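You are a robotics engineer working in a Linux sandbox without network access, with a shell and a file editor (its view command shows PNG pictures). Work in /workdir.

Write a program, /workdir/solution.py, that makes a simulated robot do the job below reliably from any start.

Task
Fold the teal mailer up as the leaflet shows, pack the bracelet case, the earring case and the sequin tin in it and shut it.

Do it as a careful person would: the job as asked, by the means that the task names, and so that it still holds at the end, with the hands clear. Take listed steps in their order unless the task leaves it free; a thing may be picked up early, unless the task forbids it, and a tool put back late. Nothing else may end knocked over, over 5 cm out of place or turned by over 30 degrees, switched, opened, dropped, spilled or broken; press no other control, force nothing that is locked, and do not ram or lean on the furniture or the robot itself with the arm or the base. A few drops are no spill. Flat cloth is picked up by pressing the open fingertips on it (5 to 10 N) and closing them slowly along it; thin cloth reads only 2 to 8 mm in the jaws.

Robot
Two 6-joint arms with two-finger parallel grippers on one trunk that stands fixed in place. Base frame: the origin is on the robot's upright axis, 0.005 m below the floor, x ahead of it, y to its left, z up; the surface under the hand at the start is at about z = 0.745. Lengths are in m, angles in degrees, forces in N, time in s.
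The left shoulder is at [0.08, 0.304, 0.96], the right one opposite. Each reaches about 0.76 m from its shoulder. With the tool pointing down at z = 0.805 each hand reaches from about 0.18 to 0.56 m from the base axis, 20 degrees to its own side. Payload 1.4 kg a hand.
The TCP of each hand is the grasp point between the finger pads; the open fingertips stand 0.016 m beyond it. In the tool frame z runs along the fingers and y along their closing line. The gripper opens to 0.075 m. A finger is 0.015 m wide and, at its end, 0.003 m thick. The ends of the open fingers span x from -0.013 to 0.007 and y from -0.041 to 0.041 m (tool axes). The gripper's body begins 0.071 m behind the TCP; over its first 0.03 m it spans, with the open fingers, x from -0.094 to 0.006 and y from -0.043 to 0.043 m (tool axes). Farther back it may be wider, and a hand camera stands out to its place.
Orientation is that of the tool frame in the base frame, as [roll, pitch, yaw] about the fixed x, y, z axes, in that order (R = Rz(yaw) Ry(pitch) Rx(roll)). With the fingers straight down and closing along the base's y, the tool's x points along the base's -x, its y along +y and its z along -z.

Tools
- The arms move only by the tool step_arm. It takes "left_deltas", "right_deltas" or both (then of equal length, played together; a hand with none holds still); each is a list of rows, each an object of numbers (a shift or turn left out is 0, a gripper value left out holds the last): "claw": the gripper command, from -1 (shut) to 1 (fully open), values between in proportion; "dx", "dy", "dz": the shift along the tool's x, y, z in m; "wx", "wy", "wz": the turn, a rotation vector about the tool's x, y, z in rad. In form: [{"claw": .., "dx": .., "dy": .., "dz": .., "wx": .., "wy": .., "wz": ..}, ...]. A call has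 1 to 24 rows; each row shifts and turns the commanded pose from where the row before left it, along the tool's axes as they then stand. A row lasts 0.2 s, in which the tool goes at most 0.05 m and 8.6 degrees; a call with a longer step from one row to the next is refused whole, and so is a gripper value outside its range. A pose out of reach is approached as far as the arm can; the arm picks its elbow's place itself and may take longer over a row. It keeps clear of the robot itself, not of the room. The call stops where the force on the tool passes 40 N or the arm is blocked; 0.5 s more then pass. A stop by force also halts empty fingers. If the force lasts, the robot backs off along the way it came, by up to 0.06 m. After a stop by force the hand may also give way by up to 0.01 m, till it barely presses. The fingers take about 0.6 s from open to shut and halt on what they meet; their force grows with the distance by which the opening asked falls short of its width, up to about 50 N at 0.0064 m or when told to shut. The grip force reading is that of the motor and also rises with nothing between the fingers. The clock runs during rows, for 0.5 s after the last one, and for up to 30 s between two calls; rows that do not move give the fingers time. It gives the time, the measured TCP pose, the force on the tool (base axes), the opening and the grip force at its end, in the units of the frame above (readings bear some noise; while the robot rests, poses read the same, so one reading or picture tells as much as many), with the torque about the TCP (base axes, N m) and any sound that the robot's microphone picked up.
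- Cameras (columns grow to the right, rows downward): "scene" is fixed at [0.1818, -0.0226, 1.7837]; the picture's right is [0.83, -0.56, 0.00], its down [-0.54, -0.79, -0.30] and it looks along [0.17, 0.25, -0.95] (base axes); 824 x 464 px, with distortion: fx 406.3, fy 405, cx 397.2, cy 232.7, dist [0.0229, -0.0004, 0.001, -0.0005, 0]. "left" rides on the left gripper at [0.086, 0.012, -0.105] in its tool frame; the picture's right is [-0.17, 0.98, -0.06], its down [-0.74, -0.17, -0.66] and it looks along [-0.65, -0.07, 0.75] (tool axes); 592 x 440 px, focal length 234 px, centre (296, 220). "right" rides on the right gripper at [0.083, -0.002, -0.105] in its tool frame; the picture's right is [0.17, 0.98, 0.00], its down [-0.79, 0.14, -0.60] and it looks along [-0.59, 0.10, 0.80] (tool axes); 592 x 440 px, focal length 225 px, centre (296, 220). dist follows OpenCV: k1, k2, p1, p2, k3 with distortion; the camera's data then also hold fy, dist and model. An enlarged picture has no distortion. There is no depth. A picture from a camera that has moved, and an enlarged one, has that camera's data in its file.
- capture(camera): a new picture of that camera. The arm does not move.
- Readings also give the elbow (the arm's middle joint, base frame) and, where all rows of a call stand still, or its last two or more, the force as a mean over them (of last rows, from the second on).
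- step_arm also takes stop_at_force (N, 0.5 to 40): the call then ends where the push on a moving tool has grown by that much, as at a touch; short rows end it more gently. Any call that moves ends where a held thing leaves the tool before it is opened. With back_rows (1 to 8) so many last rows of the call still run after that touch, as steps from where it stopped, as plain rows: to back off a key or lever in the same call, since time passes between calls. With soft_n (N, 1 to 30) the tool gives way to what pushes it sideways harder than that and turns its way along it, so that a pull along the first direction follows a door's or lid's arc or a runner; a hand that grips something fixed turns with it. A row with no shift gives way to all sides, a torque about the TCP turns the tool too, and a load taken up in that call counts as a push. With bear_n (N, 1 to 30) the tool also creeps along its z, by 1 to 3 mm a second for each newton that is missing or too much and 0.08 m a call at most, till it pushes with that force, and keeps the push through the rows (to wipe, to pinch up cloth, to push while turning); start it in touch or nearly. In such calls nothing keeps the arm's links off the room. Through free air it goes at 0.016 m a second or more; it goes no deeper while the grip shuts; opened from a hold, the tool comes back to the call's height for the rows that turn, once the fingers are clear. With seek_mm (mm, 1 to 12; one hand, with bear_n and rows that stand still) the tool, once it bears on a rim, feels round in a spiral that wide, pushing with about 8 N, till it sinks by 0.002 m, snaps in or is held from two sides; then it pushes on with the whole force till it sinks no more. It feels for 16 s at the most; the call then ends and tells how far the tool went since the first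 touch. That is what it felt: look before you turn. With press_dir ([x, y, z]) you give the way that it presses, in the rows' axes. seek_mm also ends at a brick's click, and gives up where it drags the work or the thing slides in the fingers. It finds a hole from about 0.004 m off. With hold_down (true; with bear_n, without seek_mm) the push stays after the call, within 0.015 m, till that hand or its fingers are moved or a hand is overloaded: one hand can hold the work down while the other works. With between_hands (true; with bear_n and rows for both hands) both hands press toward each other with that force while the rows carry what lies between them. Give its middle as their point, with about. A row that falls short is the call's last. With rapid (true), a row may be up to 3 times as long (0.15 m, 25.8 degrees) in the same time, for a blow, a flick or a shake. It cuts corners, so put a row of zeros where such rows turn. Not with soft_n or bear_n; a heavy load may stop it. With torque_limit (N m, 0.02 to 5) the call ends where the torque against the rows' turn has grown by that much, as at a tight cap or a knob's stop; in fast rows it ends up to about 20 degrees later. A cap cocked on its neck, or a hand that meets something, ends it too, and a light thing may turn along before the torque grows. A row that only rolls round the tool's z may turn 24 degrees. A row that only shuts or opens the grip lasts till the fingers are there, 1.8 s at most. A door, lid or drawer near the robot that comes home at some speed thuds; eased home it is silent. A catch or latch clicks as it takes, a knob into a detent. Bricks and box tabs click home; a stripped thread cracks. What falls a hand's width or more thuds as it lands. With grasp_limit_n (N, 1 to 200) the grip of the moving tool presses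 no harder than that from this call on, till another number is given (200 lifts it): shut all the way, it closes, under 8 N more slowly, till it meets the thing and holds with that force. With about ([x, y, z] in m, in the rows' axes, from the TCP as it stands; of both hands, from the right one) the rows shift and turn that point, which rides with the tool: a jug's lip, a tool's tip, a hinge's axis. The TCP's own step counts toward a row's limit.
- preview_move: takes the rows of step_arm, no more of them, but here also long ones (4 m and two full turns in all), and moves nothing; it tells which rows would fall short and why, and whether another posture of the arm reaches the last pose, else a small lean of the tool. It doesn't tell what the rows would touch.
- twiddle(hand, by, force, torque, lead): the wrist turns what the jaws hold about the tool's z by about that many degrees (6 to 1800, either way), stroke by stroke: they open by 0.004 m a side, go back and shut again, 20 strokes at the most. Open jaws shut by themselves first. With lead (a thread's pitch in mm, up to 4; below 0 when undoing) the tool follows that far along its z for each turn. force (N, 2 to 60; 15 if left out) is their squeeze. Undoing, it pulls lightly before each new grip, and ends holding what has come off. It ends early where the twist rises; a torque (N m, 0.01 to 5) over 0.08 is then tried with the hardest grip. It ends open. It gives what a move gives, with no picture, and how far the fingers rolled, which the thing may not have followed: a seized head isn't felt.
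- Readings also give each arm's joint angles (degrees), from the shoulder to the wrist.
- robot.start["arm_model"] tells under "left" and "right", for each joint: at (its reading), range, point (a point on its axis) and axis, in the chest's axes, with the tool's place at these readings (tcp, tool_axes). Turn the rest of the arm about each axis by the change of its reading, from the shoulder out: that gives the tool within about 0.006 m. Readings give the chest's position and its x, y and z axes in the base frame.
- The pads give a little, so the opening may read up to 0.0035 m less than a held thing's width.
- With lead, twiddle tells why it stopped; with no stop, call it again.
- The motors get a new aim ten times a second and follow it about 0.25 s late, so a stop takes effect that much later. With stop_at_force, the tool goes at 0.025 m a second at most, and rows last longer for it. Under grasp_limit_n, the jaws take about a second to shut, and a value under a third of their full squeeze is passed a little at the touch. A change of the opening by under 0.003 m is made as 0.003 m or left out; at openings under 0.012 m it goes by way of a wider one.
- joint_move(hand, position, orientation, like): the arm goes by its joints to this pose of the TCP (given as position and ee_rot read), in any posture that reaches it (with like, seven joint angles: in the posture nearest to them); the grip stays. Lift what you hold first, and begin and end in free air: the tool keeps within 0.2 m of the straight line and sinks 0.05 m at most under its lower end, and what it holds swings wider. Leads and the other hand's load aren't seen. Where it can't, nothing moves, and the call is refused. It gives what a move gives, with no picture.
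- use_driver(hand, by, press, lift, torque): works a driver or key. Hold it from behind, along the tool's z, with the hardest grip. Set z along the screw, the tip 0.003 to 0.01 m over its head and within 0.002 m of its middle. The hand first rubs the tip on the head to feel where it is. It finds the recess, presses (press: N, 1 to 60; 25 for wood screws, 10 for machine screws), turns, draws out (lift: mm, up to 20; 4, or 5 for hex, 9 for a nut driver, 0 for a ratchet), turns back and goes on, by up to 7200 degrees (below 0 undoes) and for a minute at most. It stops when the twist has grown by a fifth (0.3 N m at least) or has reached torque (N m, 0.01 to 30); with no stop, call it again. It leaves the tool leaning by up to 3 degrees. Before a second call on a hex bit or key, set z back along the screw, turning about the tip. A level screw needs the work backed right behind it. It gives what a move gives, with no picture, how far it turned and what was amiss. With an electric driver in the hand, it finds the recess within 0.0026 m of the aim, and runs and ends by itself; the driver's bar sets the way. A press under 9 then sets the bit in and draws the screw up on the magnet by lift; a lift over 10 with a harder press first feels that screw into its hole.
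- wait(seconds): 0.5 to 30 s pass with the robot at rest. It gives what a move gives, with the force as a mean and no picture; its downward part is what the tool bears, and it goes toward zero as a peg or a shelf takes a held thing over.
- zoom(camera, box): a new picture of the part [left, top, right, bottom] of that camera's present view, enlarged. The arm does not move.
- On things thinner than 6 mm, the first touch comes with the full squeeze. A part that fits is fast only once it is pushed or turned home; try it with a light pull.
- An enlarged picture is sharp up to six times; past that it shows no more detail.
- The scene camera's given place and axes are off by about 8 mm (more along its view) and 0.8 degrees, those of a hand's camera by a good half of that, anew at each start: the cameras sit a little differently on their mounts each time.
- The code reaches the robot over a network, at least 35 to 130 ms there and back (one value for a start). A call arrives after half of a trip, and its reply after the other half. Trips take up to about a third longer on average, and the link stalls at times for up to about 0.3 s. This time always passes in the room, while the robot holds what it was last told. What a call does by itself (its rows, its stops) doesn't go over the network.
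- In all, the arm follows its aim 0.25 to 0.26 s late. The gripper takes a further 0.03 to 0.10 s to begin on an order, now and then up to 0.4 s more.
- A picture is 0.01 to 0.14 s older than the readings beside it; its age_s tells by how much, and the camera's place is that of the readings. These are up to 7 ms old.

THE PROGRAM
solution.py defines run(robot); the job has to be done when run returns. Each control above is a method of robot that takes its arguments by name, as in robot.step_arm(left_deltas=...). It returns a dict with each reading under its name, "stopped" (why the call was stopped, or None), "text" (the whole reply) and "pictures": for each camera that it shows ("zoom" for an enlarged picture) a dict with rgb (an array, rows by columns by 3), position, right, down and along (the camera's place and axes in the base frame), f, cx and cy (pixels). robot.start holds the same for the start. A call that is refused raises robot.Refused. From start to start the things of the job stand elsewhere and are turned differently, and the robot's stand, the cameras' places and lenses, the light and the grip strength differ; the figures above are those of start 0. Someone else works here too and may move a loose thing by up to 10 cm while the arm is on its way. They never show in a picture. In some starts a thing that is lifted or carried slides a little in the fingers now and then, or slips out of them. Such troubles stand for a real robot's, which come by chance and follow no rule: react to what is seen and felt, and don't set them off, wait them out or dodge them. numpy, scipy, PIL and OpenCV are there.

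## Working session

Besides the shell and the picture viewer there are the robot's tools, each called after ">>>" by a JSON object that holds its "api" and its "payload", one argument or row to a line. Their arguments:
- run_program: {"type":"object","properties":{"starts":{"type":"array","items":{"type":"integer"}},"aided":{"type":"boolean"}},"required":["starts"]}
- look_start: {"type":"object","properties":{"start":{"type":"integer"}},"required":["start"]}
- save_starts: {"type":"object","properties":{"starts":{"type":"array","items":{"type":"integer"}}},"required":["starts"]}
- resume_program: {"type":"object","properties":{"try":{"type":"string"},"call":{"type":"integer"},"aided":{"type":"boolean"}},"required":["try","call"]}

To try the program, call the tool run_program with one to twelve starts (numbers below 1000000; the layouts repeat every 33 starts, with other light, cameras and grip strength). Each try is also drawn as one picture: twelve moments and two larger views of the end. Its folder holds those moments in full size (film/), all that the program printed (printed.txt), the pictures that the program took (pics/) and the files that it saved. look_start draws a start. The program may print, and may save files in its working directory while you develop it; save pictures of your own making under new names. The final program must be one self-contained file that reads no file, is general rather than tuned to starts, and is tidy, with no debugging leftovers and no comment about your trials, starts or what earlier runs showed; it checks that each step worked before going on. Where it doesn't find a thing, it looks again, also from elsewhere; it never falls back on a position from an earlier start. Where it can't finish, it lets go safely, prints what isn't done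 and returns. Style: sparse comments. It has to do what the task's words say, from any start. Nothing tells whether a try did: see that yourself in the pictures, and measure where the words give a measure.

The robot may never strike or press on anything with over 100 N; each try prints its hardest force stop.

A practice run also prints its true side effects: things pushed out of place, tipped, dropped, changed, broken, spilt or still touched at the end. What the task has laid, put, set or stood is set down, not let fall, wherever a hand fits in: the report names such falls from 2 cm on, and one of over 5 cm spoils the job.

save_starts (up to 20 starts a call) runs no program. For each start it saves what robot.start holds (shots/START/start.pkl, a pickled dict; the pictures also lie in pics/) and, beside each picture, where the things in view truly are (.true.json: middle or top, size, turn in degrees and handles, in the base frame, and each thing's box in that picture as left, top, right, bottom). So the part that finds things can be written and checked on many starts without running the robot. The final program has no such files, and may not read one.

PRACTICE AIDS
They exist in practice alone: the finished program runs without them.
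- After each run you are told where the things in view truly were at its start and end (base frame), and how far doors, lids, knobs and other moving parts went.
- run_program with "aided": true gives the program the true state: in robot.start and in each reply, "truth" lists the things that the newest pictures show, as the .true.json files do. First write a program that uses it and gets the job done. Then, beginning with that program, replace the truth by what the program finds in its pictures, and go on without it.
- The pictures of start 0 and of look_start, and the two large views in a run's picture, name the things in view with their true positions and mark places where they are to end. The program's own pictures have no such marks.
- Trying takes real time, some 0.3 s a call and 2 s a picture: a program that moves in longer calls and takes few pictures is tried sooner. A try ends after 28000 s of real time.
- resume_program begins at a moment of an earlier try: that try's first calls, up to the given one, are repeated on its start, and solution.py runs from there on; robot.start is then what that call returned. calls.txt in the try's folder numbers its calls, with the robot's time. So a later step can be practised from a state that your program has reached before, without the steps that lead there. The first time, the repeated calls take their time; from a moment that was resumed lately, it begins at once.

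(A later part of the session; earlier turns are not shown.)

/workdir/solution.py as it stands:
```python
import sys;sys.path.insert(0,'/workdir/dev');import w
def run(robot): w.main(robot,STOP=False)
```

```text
start 34: the program ran to its end; ended at 1570 s after 812 calls; force stops 1, the hardest at 51 N; side effects: none; picture: runs/121_start34/film.png
truly, at the start (base frame, m): teal mailer middle [0.364, 0.125, 0.744], turned -90.0 degrees; bracelet case middle [0.287, -0.121, 0.761], turned -158.0 degrees; teal mailer inside top [0.368, 0.125, 0.746], turned -90.0 degrees; earring case middle [0.392, -0.113, 0.761], turned 57.0 degrees; sequin tin middle [0.469, -0.104, 0.761], turned 154.0 degrees; teal mailer front wall middle [0.272, 0.126, 0.744], turned to 0.0 degrees (shut 90.0, open 0.0); order board middle [0.367, -0.101, 0.748], turned 96.0 degrees; teal mailer right inner wall middle [0.363, -0.074, 0.744], turned to -0.0 degrees (shut 90.0, open 0.0); teal mailer right wall top middle [0.364, -0.04, 0.744], turned to -0.0 degrees (shut 90.0, open 0.0); teal mailer left front ear middle [0.273, 0.248, 0.744], turned to -0.0 degrees (shut 90.0, open 0.0); teal mailer right front ear middle [0.272, 0.003, 0.744], turned to -0.0 degrees (shut 90.0, open 0.0); teal mailer left outer wall middle [0.365, 0.255, 0.744], turned to -0.0 degrees (shut 90.0, open 0.0); teal mailer right outer wall middle [0.364, -0.005, 0.744], turned to 0.0 degrees (shut 90.0, open 0.0); teal mailer back wall middle [0.457, 0.125, 0.744], turned to -0.0 degrees (shut 90.0, open 0.0); teal mailer left wall top middle [0.365, 0.29, 0.744], turned to 0.0 degrees (shut 90.0, open 0.0); teal mailer left back ear middle [0.456, 0.247, 0.744], turned to 0.0 degrees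 (shut 90.0, open 0.0)
truly, at the end (base frame, m): teal mailer middle [0.381, 0.11, 0.744], turned -82.0 degrees; order board middle [0.37, -0.102, 0.747], turned 96.0 degrees; teal mailer right wall top middle [0.394, 0.015, 0.807], turned to 88.5 degrees (shut 90.0, open 0.0); teal mailer right front ear middle [0.359, 0.011, 0.775], turned to 89.5 degrees (shut 90.0, open 0.0); teal mailer left wall top middle [0.368, 0.204, 0.807], turned to 88.5 degrees (shut 90.0, open 0.0); teal mailer right outer wall middle [0.394, 0.012, 0.776], turned to 89.6 degrees (shut 90.0, open 0.0); teal mailer right inner wall middle [0.393, 0.019, 0.776], turned to 90.8 degrees (shut 90.0, open 0.0); teal mailer right lid wing middle [0.392, 0.025, 0.781], turned to 94.0 degrees (shut 90.0, open 0.0); teal mailer left outer wall middle [0.368, 0.207, 0.776], turned to 89.6 degrees (shut 90.0, open 0.0); teal mailer left front ear middle [0.334, 0.199, 0.775], turned to 89.5 degrees (shut 90.0, open 0.0); teal mailer left inner wall middle [0.369, 0.2, 0.776], turned to 90.8 degrees (shut 90.0, open 0.0); polishing cloth middle [0.552, 0.799, 0.76], its own corners [[0.605, 0.874, 0.743], [0.553, 0.883, 0.75], [0.527, 0.706, 0.743], [0.634, 0.785, 0.756]], 29% lying open; teal mailer left lid wing middle [0.37, 0.194, 0.781], turned to 93.4 degrees (shut 90.0, open 0.0)
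truly, parts that move: teal mailer front wall turns from 90 (shut) to 0 (open) degrees: 0 at the start, 0 to 149.6 on the way, 89.2 at the end; teal mailer right inner wall turns from 90 (shut) to 0 (open) degrees: -0 at the start, -1.6 to 112.5 on the way, 90.8 at the end; teal mailer right wall top turns from 90 (shut) to 0 (open) degrees: -0 at the start, -0.8 to 101.1 on the way, 88.5 at the end; teal mailer left front ear turns from 90 (shut) to 0 (open) degrees: -0 at the start, -30.9 to 152.1 on the way, 89.5 at the end; teal mailer right front ear turns from 90 (shut) to 0 (open) degrees: -0 at the start, -30.9 to 154.8 on the way, 89.5 at the end; teal mailer left outer wall turns from 90 (shut) to 0 (open) degrees: -0 at the start, -0.1 to 90.4 on the way, 89.6 at the end; teal mailer right outer wall turns from 90 (shut) to 0 (open) degrees: 0 at the start, 0 to 90.4 on the way, 89.6 at the end; teal mailer back wall turns from 90 (shut) to 0 (open) degrees: -0 at the start, -0.3 to 156.4 on the way, 91.2 at the end
While trying to lock the right wall: stopped in row 2 (right hand): the force on the tool passed its limit at 51 N (the readings are from after the stop); the commanded pose is now the measured one.

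start 37: the program ran to its end; ended at 1987 s after 1016 calls; force stops 1, the hardest at 40 N; side effects: none; picture: runs/121_start37/film.png
truly, at the start (base frame, m): teal mailer middle [0.431, 0.388, 0.744], turned -49.0 degrees; bracelet case middle [0.592, -0.025, 0.76], turned -60.0 degrees; teal mailer inside top [0.434, 0.391, 0.746], turned -49.0 degrees; earring case middle [0.513, 0.022, 0.76], turned 76.0 degrees; sequin tin middle [0.443, 0.087, 0.76], turned 46.0 degrees; teal mailer front wall middle [0.361, 0.327, 0.744], turned to 0.0 degrees (shut 90.0, open 0.0); teal mailer left front ear middle [0.281, 0.419, 0.744], turned to -0.0 degrees (shut 90.0, open 0.0); teal mailer left outer wall middle [0.345, 0.486, 0.744], turned to 0.0 degrees (shut 90.0, open 0.0); teal mailer left wall top middle [0.322, 0.512, 0.744], turned to 0.0 degrees (shut 90.0, open 0.0); teal mailer right front ear middle [0.443, 0.236, 0.744], turned to -0.0 degrees (shut 90.0, open 0.0); teal mailer left inner wall middle [0.299, 0.538, 0.744], turned to 0.0 degrees (shut 90.0, open 0.0); teal mailer back wall middle [0.501, 0.45, 0.744], turned to -0.0 degrees (shut 90.0, open 0.0); teal mailer right outer wall middle [0.517, 0.291, 0.744], turned to 0.0 degrees (shut 90.0, open 0.0); teal mailer left back ear middle [0.419, 0.541, 0.744], turned to 0.0 degrees (shut 90.0, open 0.0); teal mailer right wall top middle [0.54, 0.265, 0.744], turned to 0.0 degrees (shut 90.0, open 0.0); teal mailer right back ear middle [0.581, 0.357, 0.744], turned to 0.0 degrees (shut 90.0, open 0.0)
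truly, at the end (base frame, m): teal mailer middle [0.348, 0.245, 0.744], turned -78.0 degrees; teal mailer left wall top middle [0.328, 0.339, 0.807], turned to 90.3 degrees (shut 90.0, open 0.0); teal mailer left lid wing middle [0.329, 0.329, 0.79], turned to 93.3 degrees (shut 90.0, open 0.0); teal mailer left outer wall middle [0.327, 0.342, 0.776], turned to 89.6 degrees (shut 90.0, open 0.0); teal mailer left back ear middle [0.362, 0.346, 0.775], turned to 89.5 degrees (shut 90.0, open 0.0); teal mailer left inner wall middle [0.329, 0.335, 0.776], turned to 89.0 degrees (shut 90.0, open 0.0); teal mailer left front ear middle [0.295, 0.331, 0.775], turned to 89.5 degrees (shut 90.0, open 0.0); teal mailer lid middle [0.35, 0.246, 0.814], turned to 84.5 degrees (shut 90.0, open 0.0); teal mailer back wall middle [0.408, 0.258, 0.776], turned to 89.5 degrees (shut 90.0, open 0.0); teal mailer tuck flap middle [0.291, 0.234, 0.792], turned to 94.2 degrees (shut 90.0, open 0.0); teal mailer front wall middle [0.287, 0.233, 0.776], turned to 89.4 degrees (shut 90.0, open 0.0); polishing cloth middle [0.495, 0.881, 0.76], its own corners [[0.534, 0.964, 0.743], [0.482, 0.963, 0.751], [0.488, 0.785, 0.743], [0.579, 0.882, 0.756]], 29% lying open; teal mailer right lid wing middle [0.364, 0.161, 0.79], turned to 93.5 degrees (shut 90.0, open 0.0); teal mailer right wall top middle [0.367, 0.152, 0.807], turned to 88.9 degrees (shut 90.0, open 0.0)
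truly, parts that move: teal mailer front wall turns from 90 (shut) to 0 (open) degrees: 0 at the start, 0 to 154.2 on the way, 89.4 at the end; teal mailer left front ear turns from 90 (shut) to 0 (open) degrees: -0 at the start, -47.5 to 153 on the way, 89.5 at the end; teal mailer left outer wall turns from 90 (shut) to 0 (open) degrees: 0 at the start, -0.1 to 90.4 on the way, 89.6 at the end; teal mailer left wall top turns from 90 (shut) to 0 (open) degrees: 0 at the start, -0.7 to 107.9 on the way, 90.3 at the end; teal mailer right front ear turns from 90 (shut) to 0 (open) degrees: -0 at the start, -47.5 to 155.8 on the way, 89.5 at the end; teal mailer left inner wall turns from 90 (shut) to 0 (open) degrees: 0 at the start, -4.5 to 104.5 on the way, 89 at the end; teal mailer back wall turns from 90 (shut) to 0 (open) degrees: -0 at the start, -0.3 to 158.4 on the way, 89.5 at the end; teal mailer right outer wall turns from 90 (shut) to 0 (open) degrees: 0 at the start, -0.1 to 90.4 on the way, 89.6 at the end
While trying to start the front wall: stopped in row 16 (left hand): the force on the tool passed its limit at 40 N (the readings are from after the stop); the commanded pose is now the measured one.
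While trying to pack the bracelet case: the bracelet case has moved.

start 44: the program ran to its end; ended at 1427 s after 776 calls; force stops 1, the hardest at 40 N; side effects: none; picture: runs/121_start44/film.png
truly, at the start (base frame, m): teal mailer middle [0.358, 0.213, 0.738], turned -69.0 degrees; bracelet case middle [0.398, -0.19, 0.754], turned 161.0 degrees; teal mailer inside top [0.362, 0.215, 0.74], turned -69.0 degrees; earring case middle [0.323, -0.123, 0.754], turned 38.0 degrees; sequin tin middle [0.265, -0.056, 0.754], turned 96.0 degrees; teal mailer back wall middle [0.445, 0.247, 0.738], turned to -0.0 degrees (shut 90.0, open 0.0); teal mailer left outer wall middle [0.312, 0.335, 0.738], turned to 0.0 degrees (shut 90.0, open 0.0); order board middle [0.338, -0.119, 0.741], turned -131.0 degrees; teal mailer left back ear middle [0.4, 0.36, 0.738], turned to 0.0 degrees (shut 90.0, open 0.0); teal mailer left wall top middle [0.299, 0.367, 0.738], turned to 0.0 degrees (shut 90.0, open 0.0); teal mailer right front ear middle [0.317, 0.066, 0.738], turned to -0.0 degrees (shut 90.0, open 0.0); teal mailer front wall middle [0.272, 0.18, 0.738], turned to 0.0 degrees (shut 90.0, open 0.0); teal mailer left front ear middle [0.229, 0.295, 0.738], turned to -0.0 degrees (shut 90.0, open 0.0); teal mailer left inner wall middle [0.287, 0.399, 0.738], turned to 0.0 degrees (shut 90.0, open 0.0); teal mailer lid middle [0.531, 0.28, 0.738], turned to -0.0 degrees (shut 90.0, open 0.0); teal mailer left lid wing middle [0.492, 0.383, 0.738], turned to 0.0 degrees (shut 90.0, open 0.0)
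truly, at the end (base frame, m): teal mailer middle [0.406, 0.089, 0.738], turned -89.0 degrees; order board middle [0.338, -0.119, 0.741], turned -131.0 degrees; teal mailer right wall top middle [0.408, -0.006, 0.801], turned to 89.1 degrees (shut 90.0, open 0.0); teal mailer right front ear middle [0.373, -0.007, 0.769], turned to 89.5 degrees (shut 90.0, open 0.0); teal mailer right outer wall middle [0.408, -0.01, 0.77], turned to 89.6 degrees (shut 90.0, open 0.0); teal mailer right inner wall middle [0.408, -0.003, 0.77], turned to 90.3 degrees (shut 90.0, open 0.0); teal mailer right lid wing middle [0.408, 0.003, 0.776], turned to 94.0 degrees (shut 90.0, open 0.0); polishing cloth middle [0.534, 0.812, 0.754], its own corners [[0.588, 0.887, 0.737], [0.537, 0.896, 0.744], [0.508, 0.72, 0.737], [0.616, 0.797, 0.75]], 29% lying open; teal mailer left wall top middle [0.405, 0.184, 0.801], turned to 88.9 degrees (shut 90.0, open 0.0); teal mailer left front ear middle [0.371, 0.183, 0.769], turned to 89.5 degrees (shut 90.0, open 0.0)
truly, parts that move: teal mailer back wall turns from 90 (shut) to 0 (open) degrees: -0 at the start, -0 to 159.4 on the way, 91.2 at the end; teal mailer left outer wall turns from 90 (shut) to 0 (open) degrees: 0 at the start, -0.1 to 90.4 on the way, 89.6 at the end; teal mailer left back ear turns from 90 (shut) to 0 (open) degrees: 0 at the start, -72.1 to 155.4 on the way, 89.6 at the end; teal mailer left wall top turns from 90 (shut) to 0 (open) degrees: 0 at the start, -0.4 to 97.7 on the way, 88.9 at the end; teal mailer right front ear turns from 90 (shut) to 0 (open) degrees: -0 at the start, -49.8 to 154.1 on the way, 89.5 at the end; teal mailer front wall turns from 90 (shut) to 0 (open) degrees: 0 at the start, 0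 to 154.7 on the way, 89.2 at the end; teal mailer left front ear turns from 90 (shut) to 0 (open) degrees: -0 at the start, -49.8 to 154.7 on the way, 89.5 at the end; teal mailer left inner wall turns from 90 (shut) to 0 (open) degrees: 0 at the start, -1.6 to 110.1 on the way, 90.5 at the end
While trying to raise the back wall: stopped in row 2 (left hand): the force on the tool passed its limit at 40 N (the readings are from after the stop); the commanded pose is now the measured one.

start 49: the program ran to its end; ended at 1516 s after 795 calls; force stops 0; side effects: none; picture: runs/121_start49/film.png
truly, at the start (base frame, m): teal mailer middle [0.466, -0.009, 0.738], turned -64.0 degrees; bracelet case middle [0.431, -0.294, 0.754], turned -158.0 degrees; teal mailer inside top [0.469, -0.007, 0.74], turned -64.0 degrees; earring case middle [0.534, -0.333, 0.754], turned -127.0 degrees; sequin tin middle [0.576, -0.418, 0.754], turned 130.0 degrees; teal mailer left front ear middle [0.33, 0.061, 0.738], turned to -0.0 degrees (shut 90.0, open 0.0); teal mailer front wall middle [0.382, -0.049, 0.738], turned to 0.0 degrees (shut 90.0, open 0.0); teal mailer left outer wall middle [0.409, 0.108, 0.738], turned to 0.0 degrees (shut 90.0, open 0.0); teal mailer left wall top middle [0.393, 0.139, 0.738], turned to 0.0 degrees (shut 90.0, open 0.0); teal mailer left inner wall middle [0.378, 0.17, 0.738], turned to 0.0 degrees (shut 90.0, open 0.0); teal mailer right front ear middle [0.437, -0.159, 0.738], turned to -0.0 degrees (shut 90.0, open 0.0); teal mailer left back ear middle [0.494, 0.142, 0.738], turned to 0.0 degrees (shut 90.0, open 0.0); teal mailer back wall middle [0.549, 0.032, 0.738], turned to -0.0 degrees (shut 90.0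, open 0.0); teal mailer right outer wall middle [0.523, -0.126, 0.738], turned to 0.0 degrees (shut 90.0, open 0.0); order board middle [0.499, -0.336, 0.741], turned 58.0 degrees; teal mailer right wall top middle [0.538, -0.157, 0.738], turned to 0.0 degrees (shut 90.0, open 0.0)
truly, at the end (base frame, m): order board middle [0.499, -0.335, 0.741], turned 58.0 degrees; teal mailer left wall top middle [0.414, 0.18, 0.801], turned to 89.9 degrees (shut 90.0, open 0.0); teal mailer left outer wall middle [0.414, 0.183, 0.77], turned to 89.6 degrees (shut 90.0, open 0.0); teal mailer left inner wall middle [0.415, 0.176, 0.77], turned to 89.4 degrees (shut 90.0, open 0.0); teal mailer left lid wing middle [0.415, 0.17, 0.775], turned to 93.9 degrees (shut 90.0, open 0.0)
truly, parts that move: teal mailer left front ear turns from 90 (shut) to 0 (open) degrees: -0 at the start, -31 to 153.4 on the way, 89.5 at the end; teal mailer front wall turns from 90 (shut) to 0 (open) degrees: 0 at the start, 0 to 149.8 on the way, 89.2 at the end; teal mailer left outer wall turns from 90 (shut) to 0 (open) degrees: 0 at the start, -0.1 to 90.4 on the way, 89.6 at the end; teal mailer left wall top turns from 90 (shut) to 0 (open) degrees: 0 at the start, -3.4 to 101.3 on the way, 89.9 at the end; teal mailer left inner wall turns from 90 (shut) to 0 (open) degrees: 0 at the start, -0.8 to 108.6 on the way, 89.4 at the end; teal mailer right front ear turns from 90 (shut) to 0 (open) degrees: -0 at the start, -31 to 152.9 on the way, 89.5 at the end; teal mailer left back ear turns from 90 (shut) to 0 (open) degrees: 0 at the start, -43.5 to 152.4 on the way, 89.6 at the end; teal mailer back wall turns from 90 (shut) to 0 (open) degrees: -0 at the start, -0.1 to 151 on the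 way, 91.2 at the end
While trying to lock the left wall: the jaws missed the card.

start 53: the program ran to its end; ended at 1437 s after 779 calls; force stops 0; side effects: none; picture: runs/121_start53/film.png
truly, at the start (base frame, m): teal mailer middle [0.462, 0.245, 0.741], turned -101.0 degrees; bracelet case middle [0.347, -0.081, 0.757], turned 102.0 degrees; teal mailer inside top [0.466, 0.245, 0.743], turned -101.0 degrees; earring case middle [0.437, -0.071, 0.757], turned -99.0 degrees; sequin tin middle [0.544, -0.061, 0.757], turned -10.0 degrees; order board middle [0.426, -0.067, 0.744], turned 100.0 degrees; teal mailer front wall middle [0.371, 0.263, 0.741], turned to 0.0 degrees (shut 90.0, open 0.0); teal mailer right front ear middle [0.349, 0.143, 0.741], turned to -0.0 degrees (shut 90.0, open 0.0); teal mailer right inner wall middle [0.424, 0.05, 0.741], turned to 0.0 degrees (shut 90.0, open 0.0); teal mailer right outer wall middle [0.437, 0.118, 0.741], turned to 0.0 degrees (shut 90.0, open 0.0); teal mailer right wall top middle [0.43, 0.084, 0.741], turned to 0.0 degrees (shut 90.0, open 0.0); teal mailer left front ear middle [0.396, 0.383, 0.741], turned to -0.0 degrees (shut 90.0, open 0.0); teal mailer left outer wall middle [0.488, 0.373, 0.741], turned to 0.0 degrees (shut 90.0, open 0.0); teal mailer back wall middle [0.554, 0.227, 0.741], turned to -0.0 degrees (shut 90.0, open 0.0); teal mailer right back ear middle [0.528, 0.107, 0.741], turned to 0.0 degrees (shut 90.0, open 0.0); teal mailer left wall top middle [0.495, 0.407, 0.741], turned to 0.0 degrees (shut 90.0, open 0.0)
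truly, at the end (base frame, m): teal mailer middle [0.376, 0.134, 0.741], turned -68.0 degrees; order board middle [0.426, -0.067, 0.744], turned 100.0 degrees; teal mailer right front ear middle [0.38, 0.033, 0.772], turned to 89.5 degrees (shut 90.0, open 0.0); teal mailer right wall top middle [0.412, 0.046, 0.804], turned to 90.0 degrees (shut 90.0, open 0.0); teal mailer left wall top middle [0.341, 0.222, 0.804], turned to 88.8 degrees (shut 90.0, open 0.0); teal mailer right outer wall middle [0.413, 0.043, 0.773], turned to 89.6 degrees (shut 90.0, open 0.0); teal mailer right inner wall middle [0.41, 0.049, 0.773], turned to 89.3 degrees (shut 90.0, open 0.0); teal mailer left outer wall middle [0.34, 0.226, 0.773], turned to 89.6 degrees (shut 90.0, open 0.0); teal mailer right lid wing middle [0.408, 0.055, 0.778], turned to 93.7 degrees (shut 90.0, open 0.0); teal mailer left inner wall middle [0.342, 0.219, 0.773], turned to 90.5 degrees (shut 90.0, open 0.0); teal mailer left lid wing middle [0.345, 0.214, 0.778], turned to 93.4 degrees (shut 90.0, open 0.0); teal mailer left front ear middle [0.309, 0.21, 0.772], turned to 89.5 degrees (shut 90.0, open 0.0)
truly, parts that move: teal mailer front wall turns from 90 (shut) to 0 (open) degrees: 0 at the start, 0 to 150.3 on the way, 89.2 at the end; teal mailer right front ear turns from 90 (shut) to 0 (open) degrees: -0 at the start, -33 to 151.6 on the way, 89.5 at the end; teal mailer right inner wall turns from 90 (shut) to 0 (open) degrees: 0 at the start, -2.6 to 110.8 on the way, 89.3 at the end; teal mailer right outer wall turns from 90 (shut) to 0 (open) degrees: 0 at the start, -0.1 to 90.4 on the way, 89.6 at the end; teal mailer right wall top turns from 90 (shut) to 0 (open) degrees: 0 at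 the start, -1.5 to 102.4 on the way, 90 at the end; teal mailer left front ear turns from 90 (shut) to 0 (open) degrees: -0 at the start, -33 to 151.5 on the way, 89.5 at the end; teal mailer left outer wall turns from 90 (shut) to 0 (open) degrees: 0 at the start, -0.2 to 90.4 on the way, 89.6 at the end; teal mailer back wall turns from 90 (shut) to 0 (open) degrees: -0 at the start, -0.6 to 160.4 on the way, 91.2 at the end
While trying to pack the sequin tin: the sequin tin has moved.

start 57: the program ran to its end; ended at 1509 s after 808 calls; force stops 0; side effects: none; picture: runs/121_start57/film.png
truly, at the start (base frame, m): teal mailer middle [0.458, 0.162, 0.741], turned -68.0 degrees; bracelet case middle [0.414, -0.104, 0.757], turned -35.0 degrees; teal mailer inside top [0.461, 0.164, 0.742], turned -68.0 degrees; earring case middle [0.509, -0.188, 0.757], turned -138.0 degrees; sequin tin middle [0.556, -0.234, 0.757], turned -35.0 degrees; teal mailer front wall middle [0.372, 0.127, 0.741], turned to 0.0 degrees (shut 90.0, open 0.0); order board middle [0.485, -0.16, 0.744], turned 58.0 degrees; teal mailer left front ear middle [0.326, 0.24, 0.741], turned to -0.0 degrees (shut 90.0, open 0.0); teal mailer right front ear middle [0.42, 0.014, 0.741], turned to -0.0 degrees (shut 90.0, open 0.0); teal mailer left outer wall middle [0.408, 0.282, 0.741], turned to 0.0 degrees (shut 90.0, open 0.0); teal mailer right outer wall middle [0.507, 0.042, 0.741], turned to 0.0 degrees (shut 90.0, open 0.0); teal mailer left wall top middle [0.395, 0.314, 0.741], turned to 0.0 degrees (shut 90.0, open 0.0); teal mailer right wall top middle [0.52, 0.01, 0.741], turned to 0.0 degrees (shut 90.0, open 0.0); teal mailer right inner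 wall middle [0.534, -0.022, 0.741], turned to 0.0 degrees (shut 90.0, open 0.0); teal mailer back wall middle [0.544, 0.197, 0.741], turned to -0.0 degrees (shut 90.0, open 0.0); teal mailer left inner wall middle [0.382, 0.346, 0.741], turned to 0.0 degrees (shut 90.0, open 0.0)
truly, at the end (base frame, m): teal mailer middle [0.396, 0.115, 0.741], turned -86.0 degrees; order board middle [0.487, -0.157, 0.744], turned 59.0 degrees; teal mailer left wall top middle [0.39, 0.21, 0.804], turned to 88.7 degrees (shut 90.0, open 0.0); teal mailer left outer wall middle [0.39, 0.214, 0.773], turned to 89.6 degrees (shut 90.0, open 0.0); teal mailer left inner wall middle [0.391, 0.207, 0.773], turned to 90.6 degrees (shut 90.0, open 0.0); teal mailer left lid wing middle [0.391, 0.201, 0.778], turned to 93.1 degrees (shut 90.0, open 0.0); teal mailer right wall top middle [0.402, 0.02, 0.804], turned to 88.3 degrees (shut 90.0, open 0.0); teal mailer right front ear middle [0.368, 0.018, 0.771], turned to 89.5 degrees (shut 90.0, open 0.0)
truly, parts that move: teal mailer front wall turns from 90 (shut) to 0 (open) degrees: 0 at the start, 0 to 151 on the way, 89.2 at the end; teal mailer left front ear turns from 90 (shut) to 0 (open) degrees: -0 at the start, -36.3 to 155.5 on the way, 89.5 at the end; teal mailer right front ear turns from 90 (shut) to 0 (open) degrees: -0 at the start, -36.3 to 153.6 on the way, 89.5 at the end; teal mailer left outer wall turns from 90 (shut) to 0 (open) degrees: 0 at the start, -0.1 to 90.4 on the way, 89.6 at the end; teal mailer right outer wall turns from 90 (shut) to 0 (open) degrees: 0 at the start, -0.3 to 90.4 on the way, 89.6 at the end; teal mailer left wall top turns from 90 (shut) to 0 (open) degrees: 0 at the start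, 0 to 100.5 on the way, 88.7 at the end; teal mailer right wall top turns from 90 (shut) to 0 (open) degrees: 0 at the start, -1.5 to 100 on the way, 88.3 at the end; teal mailer right inner wall turns from 90 (shut) to 0 (open) degrees: 0 at the start, -2.5 to 111.2 on the way, 91 at the end
While trying to turn the right front ear in: the right hand cannot reach [359.0, 56.0, 809.0].
While trying to turn the right front ear in: the right hand cannot reach [359.0, 55.0, 809.0].
```

```bash
cd /workdir && cp -r src old/src_121 2>/dev/null; ls; wc -l src/*.py; ls runs | tail -15; cat dev/go.sh
```

```text
calls.pkl
dev
joints.txt
log.txt
old
pics
runs
shots
solution.py
src
start0
trace.txt
   415 src/a_arm.py
   110 src/b_model.py
   341 src/c_sight.py
   408 src/d_plan.py
   864 src/e_job.py
  2138 total
119_start25
119_start26
120_start22
121_start27
121_start28
121_start29
121_start30
121_start31
121_start32
121_start34
121_start37
121_start44
121_start49
121_start53
121_start57
#!/bin/bash
echo "import sys;sys.path.insert(0,'/workdir/dev');import w
def run(robot): w.main(robot,$1)" > /workdir/solution.py
```

```bash
cd /workdir && sed -n 1,420p src/e_job.py
```

```text
# --------------------------------------------------------------------- job

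SIDEWAYS = (380, 180, 5)
# Views of the blank for calibration: roll, lean ahead and aside, distance ahead, height.
OUTLOOKS = [(-80, -10, 0, 0, 100), (-30, -30, 20, 40, 130), (0, 0, 0, -20, 85), (30, -25, -20, 80, 120),
            (80, -15, 0, 0, 100)]
# Poses and openings in which a hand holds the left outer wall down.
HOLDS = [(frame(attitude(180, -28), (-135, -14, 2)), 70), (frame(attitude(0, -5, -3), (-148, 26, 2)), 50),
         (frame(attitude(180, -25), (-146, 31, 2)), 38)]
FRONT_HOLDS = [(-52, 180, -18), (-52, 180, -30)]
# Each thing's place in the mailer, and the hand's camera side, tilt to the front and range of leans there.
SLOTS = {
    "bracelet case": (0, 30, 0, 20, (8, 24)),
    "earring case": (31, -20, 270, 0, (12, 22)),
    "sequin tin": (-32, -20, 270, 0, (12, 22)),
}
LOCKED = dict(front=89.5, back=89.5, front_ear=89.6, back_ear=89.6, outer=89.7, top=77, inner=102.3)
SPARE = 22
SWUNG, TUCKED = 116, 120
# From here the lid's front edge stands out against the table.
BEHIND_LID = frame(attitude(0, 35), (30, 120, 105))


class Job(Planner):
    def __init__(self, robot):
        super().__init__(robot)
        self.surveyed, self.latched, self.seated, self.packed = False, set(), set(), set()
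        self.packer = self.stance = self.board_home = None

    def survey(self):
        """Find the blank, then use its known outline to learn how the arms and cameras truly stand."""
        views = [self.scene_view(doubt=(10, 0.8))]
        try:
            self.box = self.find_blank(views[0])
        finally:
            self.map_room(views)
        shots = []
        for arm in (self.left, self.right):
            self.park(self.other(arm))
            aim = carry(self.box, [40 + 40 * arm.sign, 0, 0])
            for roll, ahead, aside, distance, height in OUTLOOKS:
                points = [(distance - short, 0, height) for short in range(0, 500, 20)]
                poses = frame(turn(Z, arm.bearing(aim)), aim) @ frame(attitude(180 + roll, ahead, aside), points)
                self.travel(arm, poses[np.argmax(np.minimum(arm.ease(poses), 3))], OPEN)
                shots.append((arm, arm.q, self.hand_view(arm, (10, 3))))
            views.append(self.scene_view(doubt=(10, 0.8)))
        self.park(self.right)
        views.append(self.scene_view(doubt=(10, 0.8)))
        if np.any(apart(self.box, self.find_blank(views[-1])) > [10, 3]):
            raise Trouble("the mailer has moved")
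        self.calibrate(shots)
        close = self.scene_view(carry(self.box, SKIN), (10, 0.8))
        fit = Fit([close], self.box, self.angles, FLAT)
        change = self.box @ invert(fit.box) @ fit.cameras[0] @ invert(close.pose)
        self.scene_error = change @ self.scene_error
        for view in views:
            view.pose = change @ view.pose
        self.map_room(views)
        self.board_home, self.surveyed = self.board, True

    def find_blank(self, view):
        rough = find_mailer(view, self.box, self.angles, range(-180, 180, 4))
        if rough is None:
            raise Trouble("the mailer is not in sight")
        return Fit([view], rough, self.angles, FLAT).box

    def map_room(self, views):
        self.things = {}
        self.note_board(views)
        self.room = Room(views, self.box, self.board, self.things)
        self.right_limit = min([-300] + [pose[1, 3] - 130 for pose in self.things.values()])

    def note_board(self, views):
        seen = [self.things[name] for name in THINGS.keys() - self.packed if self.note_thing(name, views)]
        points = [pose[:3, 3] for pose in seen + [self.board] * self.surveyed]
        board = find_board(views[-1], points, self.box[2, 3] + 4)
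        self.board = board @ level(0, 0, 180 * (board[1, 1] < 0))
        if self.surveyed:
            self.room.set_out(self.board, self.things)

    def sight(self, shots):
        """Each hand camera's pose in the blank's axes, from those of its views that show the blank well."""
        sightings = []
        for arm, q, view in shots:
            view.pose = arm.tip(q) @ arm.eye
            fit = Fit([view], self.box, self.angles, 1.5 * FLAT)
            if fit.matched > 60 and fit.share > 0.7:
                sightings.append((arm, q, invert(fit.box) @ fit.cameras[0]))
        if min(sum(arm is seer for seer, _, _ in sightings) for arm in self.arms.values()) < 3:
            raise Trouble("the hand cameras do not see the mailer well enough")
        return sightings

    def calibrate(self, shots):
        """Fit each joint's offset, each hand camera's seat and the blank's pose to the hands' views."""
        box, eyes = self.box, {arm: arm.eye for arm in self.arms.values()}
        doubt = np.r_[25, 25, 12, 3, ([0.85] * 4 + [2.3] * 2 + [3] * 3 + [0.3] * 3) * 2]

        def misfit(state, sightings):
            self.box = box @ level(*state[:2], state[3], state[2])
            for (arm, eye), own in zip(eyes.items(), state[4:].reshape(2, 12)):
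                arm.offset, arm.eye = own[:6].copy(), eye @ nudge(own[6:])
            errors = [invert(arm.tip(q)) @ self.box @ camera @ invert(arm.eye) for arm, q, camera in sightings]
            return np.concatenate([np.r_[error[:3, 3] / 0.7, np.degrees(rotvec(error[:3, :3])) / 0.2]
                                   for error in errors] + [state / doubt])

        for _ in range(3):
            errors = partial(misfit, sightings=self.sight(shots))
            errors(least_squares(errors, 0 * doubt, x_scale=doubt, loss="soft_l1").x)

    def note_thing(self, name, views, support=BOARD):
        """Take the best patch on the table for the thing, favouring one near where it was last seen."""
        def doubt(error, pose):
            return error + length(pose[:2, 3] - self.things.get(name, pose)[:2, 3]) / 100

        height = self.box[2, 3] - HALF_CARD + support
        found = [(error, pose) for view in views for error, pose in find_thing(view, name, height)
                 if error < 4.5 and (not self.room or self.room.depth(pose[:3, 3]) > -15)]
        if found:
            self.things[name] = min(found, key=lambda patch: doubt(*patch))[1]
        return bool(found)

    def room_to_board(self, shift=0.0):
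        """How far the blank would be from the board's own place, after moving so far away from it."""
        card = carry(self.box, EDGE) + shift * self.board_home[:3, 1]
        return clearance(cKDTree(carry(self.board_home, BOARD_SKIN)), card).min()

    def board_shift(self):
        return carry(invert(self.board_home), self.board[:3, 3])[1]

    def free_blank(self):
        """Draw the blank clear of the board. A board that lies on it comes along, and is pushed back."""
        if self.room_to_board() < 8:
            shift = next(shift for shift in range(0, 600, 5) if self.room_to_board(shift) > 25)
            boxes = frame(origin=np.outer(np.linspace(0, shift, 4), self.board_home[:3, 1])) @ self.box
            min(self.grips(), key=lambda grip: self.strain(grip[1], boxes).max())[0](boxes)
        else:
            self.push_board_back()
        self.stand_clear()
        self.note_board([self.scene_view()])

    def push_board_back(self):
        def keys(camera, lean):
            return [invert(self.box) @ board @ frame(attitude(camera, 0, lean), (0, BOARD_HALF[1] + off, height))
                    for board, off, height in ((self.board, 30, 70), (self.board, 30, -1), (self.board_home, 10, -1))]

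        def plan(camera, lean, hold, _):
            return {self.right: keys(camera, lean), self.left: [hold, moved(hold, z=60)]}

        variants = [(abs(lean) / 5, "right", camera, lean, *hold)
                    for camera, lean, hold in product((90, -90), (0, -10, 10), HOLDS)]
        camera, lean, hold, gap = self.station(plan, variants, place_of(self.box), moves=0)
        above, begin, end = self.box @ keys(camera, lean)
        self.approach((self.right, invert(self.box) @ above, OPEN), (self.left, moved(hold, z=60), gap))
        self.press_on(self.left, hold, 22)
        self.steer(Path(self.right).line(moved(begin, z=12), 12))
        self.steer(Path(self.right).line(begin, 3).stay(2, force=-Z).line(end, 5), tries=3)
        self.play(Path(self.right).unload().shift(*(10 * self.board_home[:3, 1]), rows=2).shift(z=70))
        self.lift_off(self.left, 50)
        self.look(self.left)

    def lift_flap(self, side, flap, places, roll, home=None):
        """Start a flat flap: press down inside its hinge and outside its edge, squeeze, and roll inward."""
        _, hinge, outward, outline = PANELS.get(flap) or PANELS["right " + flap]
        self.side = side
        before = self.angle(flap)
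        width = (max(np.array(outline) @ outward[:2]) - hinge) * cos(before)
        wide = min(width + 14, OPEN)

        def pose(camera, along, height, lean, gap=width + 6):
            point = (hinge - 7) * outward + along * np.cross(Z, outward) + height * Z
            return straddle(point, attitude(heading(outward) + camera, *(-lean * outward[:2])), gap, outward)

        def plan(arm, camera, along, roll):
            return {arm: [pose(camera, along, *key) for key in ((2, -4), (45, -4), (2, roll))]}

        variants = [(short / 2, side, arm, camera, along, roll - short)
                    for arm, camera, along, short in product(self.arms.values(), (90, -90), places, (0, 7, 14))]
        arm, camera, along, roll = self.station(plan, variants, home or place_of(self.box))
        pose = partial(pose, camera, along)
        self.approach((arm, pose(45, -4, wide), wide))
        self.steer(self.path(arm).line(pose(12, -4, wide), 10), within=1.5, tries=3)
        self.play(self.path(arm).line(pose(2, -4, wide), 3).stay().stay(4, force=-25 * Z))
        with suppress(Slipped):
            for lean in np.arange(-4, 6, 1.2):
                self.play(self.path(arm).line(pose(2, lean, wide)).jaws(width - 2).stay(), grasp_limit_n=13)
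                self.report_grip(arm, lean, width)
                if self.opening(arm) > width + 1.5:
                    break
                self.play(self.path(arm).jaws(wide))
            else:
                raise Trouble("the fingers do not catch the flap")
            path = self.path(arm).line(pose(2, lean + 4), rows=8).line(pose(2, max(8, lean + 5)), rows=2)
            for lean in np.linspace(8, roll, 7)[1:]:
                path.line(pose(2, lean), 30)
            path.stay(2).line(pose(2, roll - 18), rows=3)
            self.play(path.line(pose(2, roll - 18, OPEN), rows=2, gap=OPEN, force=-8 * Z))
        self.play(self.path(arm).line(pose(10, 0, OPEN), rows=5, gap=OPEN, relax=True).shift(z=55), grasp_limit_n=200)
        self.expect(12, **{flap: max(before, 15)})
        self.look(arm)

    def on_wall(self, wall, u, angle, lean, tilt, reach):
        """A pose with the shut fingertips on the outside of the front or back wall."""
        way = PANELS[wall][2][1]
        outside = np.interp(angle, [100, 150], [4, 1.5]) + max(0, 10 * sin(67 - angle))
        point = self.spot(wall, u, way * (61.5 + np.interp(angle, [84, 110], [reach, 50])), outside, **{wall: angle})
        return frame(turn(X, -way * lean) @ attitude(0, tilt), point)

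    def crease(self, arm, wall, pose, goal=156):
        """Press a wall far down over the floor, and let it rise slowly so that it stays upright."""
        way = PANELS[wall][2][1]
        for count in range(14):
            _, v, z = carry(invert(self.box), arm.tip()[:3, 3])
            angle, force = heading([way * v - 61.5, z]), 14 + min(0.6 * count, 4)
            if count and angle > goal - 2:
                break
            self.play(self.path(arm).line(pose(np.clip(angle + 3, 143, goal)), rows=5,
                                          force=-force * (0.15 * way * Y + Z)))
        path = self.path(arm).line(pose(148), rows=5, force=(0, -way, -3))
        for angle in (135, 120, 108, 98, 90, 83, 76, 68):
            path.line(pose(angle), rows=3, relax=True)
        self.play(path.shift(0, 40 * way, 40))
        self.expect(8, **{wall: 88})
        self.expect(15, **{f"{side} {wall} ear": -25 for side in SIGN})

    def raise_back(self):
        """Swing the lid up by its tuck flap, so that the back wall stays half raised, then push the wall over."""
        def under_tuck(angle, radius=212):
            return frame(turn(X, -40) @ attitude(0, 15), turn(X, angle) @ [30, radius, 0] + 61.5 * Y)

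        def pose(angle):
            return self.on_wall("back", 30, angle, np.interp(angle, [88, 140], [40, 28]), 12, 62)

        def behind(angle):
            _, v, z = (turn(X, min(angle, 80) - 88) - np.eye(3)) @ [0, 48, 150]
            return moved(pose(84), 0, v + max(-52 - z, 0), max(z, -52))

        def plan(arm):
            keys = [under_tuck(9, 262), under_tuck(1), under_tuck(60), under_tuck(SWUNG)] * flat
            return {arm: [*keys, behind(50), pose(84), pose(156)], self.other(arm): [hold, moved(hold, z=70)]}

        flat, hold = int(self.angle("back") < 40), frame(turn(X, 48) @ attitude(0), (30, -40, 2))
        arm, = self.station(plan, [(0, side, arm) for side, arm in self.arms.items()], SIDEWAYS)
        holder = self.other(arm)
        start = heading(self.spot("lid", 0, 243.9)[1:] - [61.5, 0]) + 1
        first = under_tuck(max(start - 10, 9), 262) if flat else moved(behind(self.angle("back")), 0, 40, 25)
        self.approach((arm, first, NARROW), (holder, moved(hold, z=70), 8))
        self.press_on(holder, hold, 14)
        if flat:
            self.steer(self.path(arm).line(under_tuck(max(start - 3, 1), 255), 10), within=1, tries=3)
            self.steer(self.path(arm).line(under_tuck(max(start - 3, 1), 222), 5))
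            for angle in start + (SWUNG - start) * np.linspace(0, 1, 15)[1:] ** 1.5:
                self.follow(arm, [under_tuck(angle, np.interp(angle, [10, 60], [222, 212]))], step=12)
            path = self.path(arm)
            for angle in np.linspace(SWUNG, 42, 20):
                path.line(under_tuck(angle), relax=True)
            self.play(path)
            self.expect(10, back=52)
            self.look(arm)
        if self.angle("back") >= 40:
            self.steer(self.path(arm).line(behind(self.angle("back"))))
            self.follow(arm, map(behind, np.arange(self.angle("back"), 80, 10)[1:]))
            self.follow(arm, map(pose, np.linspace(84, 137, 7)), step=8)
            self.crease(arm, "back", pose)
            self.expect(10, lid=-8)
        self.lift_off(holder)
        self.look(holder, unsure=["back", "lid"])

    def raise_front(self):
        def on_wall(lean, tilt, angle):
            return self.on_wall("front", -22, angle, max(lean, np.interp(angle, [80, 140], [38, 30])), tilt, 53)

        def plan(arm, pose, hold, _):
            return {arm: [moved(pose(30), 0, -25, 40), moved(pose(30), y=-15), pose(90), pose(156)],
                    self.other(arm): [hold, moved(hold, z=60)]}

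        stances = [(0, 30, 5), (3, 44, 5), (3, 30, 18), (6, 44, 18)]
        arm, pose, hold, gap = self.station(plan, [
            (cost, side, arm, partial(on_wall, *stance), *hold)
            for side, arm, (cost, *stance), hold in product(SIGN, self.arms.values(), stances, HOLDS[1:])])
        holder = self.other(arm)
        self.approach((arm, moved(pose(self.angle("front")), 0, -25, 40), NARROW), (holder, moved(hold, z=60), gap))
        self.press_on(holder, hold, 22)
        begin = self.angle("front")
        self.steer(self.path(arm).line(moved(pose(begin), y=-15), 10), within=1, tries=3)
        self.follow(arm, map(pose, np.linspace(begin + 3, 137, int((137 - begin) / 9))))
        self.crease(arm, "front", pose)
        self.lift_off(holder, 50)
        self.look(arm, holder, unsure=["front"])

    def fold_ear(self, side, end):
        """Turn an ear in, with the other hand holding the far outer wall down."""
        arm = self.arms[side]
        holder = self.other(arm)

        def entry(pose, skew):
            begin = self.angle(end + "_ear")
            return moved(pose(begin), 33, 28, 65) if end == "back" else pose(begin, None, 60, skew)

        def plan(hold, _, pose, skew):
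            keys = [pose(angle) for angle in np.linspace(self.angle(end + "_ear") + skew, 160, 6)]
            keys += [self.off_back_ear()] * (end == "back")
            return {arm: [entry(pose, skew), *keys], holder: [hold, moved(hold, z=60)]}

        variants = [(0, side, *hold, self.on_back_ear, 0) for hold in HOLDS[:2]]
        if end == "front":
            variants = [((skew + lean - 15) / 16, side, *hold, partial(self.on_front_ear, lean), skew)
                        for hold, lean, skew in product(HOLDS[:2], (15, 30), (0, 14, 28, 40))]
        hold, gap, pose, skew = self.station(plan, variants)
        self.approach((arm, entry(pose, skew), NARROW if end == "back" else 45), (holder, moved(hold, z=60), gap))
        self.press_on(holder, hold, 22)
        self.push_back_ear(arm) if end == "back" else self.turn_front_ear(arm, pose, skew)
        self.expect(12, **{end + "_ear": 84})
        self.lift_off(holder, 50)
        self.look(arm, holder, unsure=[end + "_ear"])

    def on_back_ear(self, angle):
        marks = [0, 30, 55, 78, 95, 115, 160]
        stance = [np.interp(angle, marks, values) for values in (
            [-90, -92, -95, -75, -40, -18, -5], [40, 40, 36, 27, 25, 25, 25], [-8, -16, -28, -36, -32, -25, -24])]
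        wall = np.interp(angle, [0, 40], [self.angle("back"), 83])
        return frame(attitude(*stance), self.spot("back_ear", 140.3, 75.5, 6, back_ear=angle, back=wall))

    def off_back_ear(self):
        return moved(self.on_back_ear(65), 30, -20, 80)

    def push_back_ear(self, arm):
        pose, begin = self.on_back_ear, self.angle("back_ear")
        self.steer(self.path(arm).line(moved(pose(begin), 8, 28, 3), 12))
        self.follow(arm, map(pose, [*np.linspace(begin + 5, 158, int((158 - begin) / 15)), 158]))
        path = self.path(arm)
        for angle in (140, 125, 110, 98, 88, 78, 65):
            path.line(pose(angle), rows=2, relax=True)
        self.play(path.line(self.off_back_ear()))

    def on_front_ear(self, lean, angle, wall=84, above=0, skew=0):
        wall = wall or self.angle("front")
        return frame(turn(X, 90 - wall) @ turn(Z, angle + skew) @ attitude(180, -lean),
                     self.spot("front_ear", 133.3, -96.5 - above, front_ear=angle, front=wall))

    def turn_front_ear(self, arm, pose, skew):
        begin = self.angle("front_ear")
        self.steer(self.path(arm).line(pose(begin, None, 35, skew)))
        self.steer(self.path(arm).line(pose(begin, None, 0, skew), 10))
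        self.clamp(self.path(arm).stay(gap=16).line(pose(begin + skew, None), rows=4, gap=0), 15)
        for angles in np.split(np.linspace(begin + skew, 160, 19)[1:], 3):
            path = self.path(arm)
            for angle in angles:
                path.line(pose(angle))
            self.steer(path, tries=1)
        path = self.path(arm)
        for angle in np.linspace(160, 90, 14):
            path.line(pose(angle, 85), relax=True)
        self.play(path.stay(3, gap=30))
        self.play(self.path(arm).line(pose(90, 85, 55)), grasp_limit_n=200)

    def on_inner(self, outer, inner, slope, reach, outside=0):
        """The pose in which the jaws hold the inner wall by its faces."""
        return frame(turn(Y, 90 - slope) @ self.stance,
                     self.spot("inner", 168 + reach, -14, outside, outer=outer, top=0, inner=inner))

    def astride(self, outer, bend, lean):
        """The pose and opening with one finger on the outer wall and one on the inner wall."""
        top = np.interp(bend, [80, 150, 165, 180], [45, 85, 85, 62])
        point = self.spot("inner", 212, -18, 1.5, outer=90, top=top, inner=bend - top)
        gap = (100.5 - point[0]) / cos(lean)
        pose = straddle(point, turn(Y, lean) @ self.stance, gap, X)
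        return about(98.2 * X, turn(Y, 90 - outer)) @ pose, gap

    def fold_side(self, side):
        """Raise a side wall and roll its inner wall over the ears till the tabs click into the floor."""
        arm = self.arms[side]
        holder = self.other(arm)

        def plan(way, tilt):
            self.stance = attitude(270, 0, -tilt)
            grip = self.on_inner(0, 20, 50, 46)
            return {arm: [self.on_ear(80), backed(grip, 60), grip, self.on_inner(97, 7, 104, 46), self.on_top(10, 106),
                          self.astride(45, 95, 7)[0], self.astride(90, 150, -6)[0]],
                    holder: self.front_keys(*way)}

        way, tilt = self.station(plan, [(abs(tilt - 20) / 12, side, way, tilt)
                                        for way, tilt in product(FRONT_HOLDS, (10, 20, 32))])
        self.stance = attitude(270, 0, -tilt)
        flat = self.angle("outer") < 25
        first = backed(self.on_ear(self.angle("back")) if flat else self.astride(45, 95, 7)[0], 60)
        self.approach((arm, first, 24), (holder, self.over_front(*way), 32))
        self.take_front(holder, *way)
        self.play(self.path(holder).stay(3, force=-16 * Z))
        if flat:
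            self.square_back(arm)
            self.raise_side(arm)
            self.crease_top(arm)
        elif self.bend < 50:
            self.travel(arm, placed(self.axes, self.on_top(self.angle("outer"), self.bend - 5, 100)), 28)
            self.crease_top(arm)
        self.clicked, upright = False, self.angle("outer") > 80
        try:
            self.lock_side(arm, holder)
        finally:
            if self.clicked or upright:
                self.latched.add(side)
        self.look(arm, unsure=["outer"])
        if self.locked(side):
            self.fix(**LOCKED)

    @property
    def bend(self):
        return self.angle("top") + self.angle("inner")

    def on_ear(self, wall):
        return frame(self.stance, self.spot("back_ear", 138, 98, back=wall))

    def square_back(self, arm):
        """Pull the back wall upright by its ear, which has to fit under the side wall's top."""
        self.steer(self.path(arm).line(self.on_ear(self.angle("back")), 10))
        self.clamp(self.path(arm), 20)
        self.play(self.path(arm).line(self.on_ear(91), rows=6, force=(0, -1, -3)).stay(3))
        self.play(self.path(arm).unload().jaws(20).back(50), grasp_limit_n=200)
```

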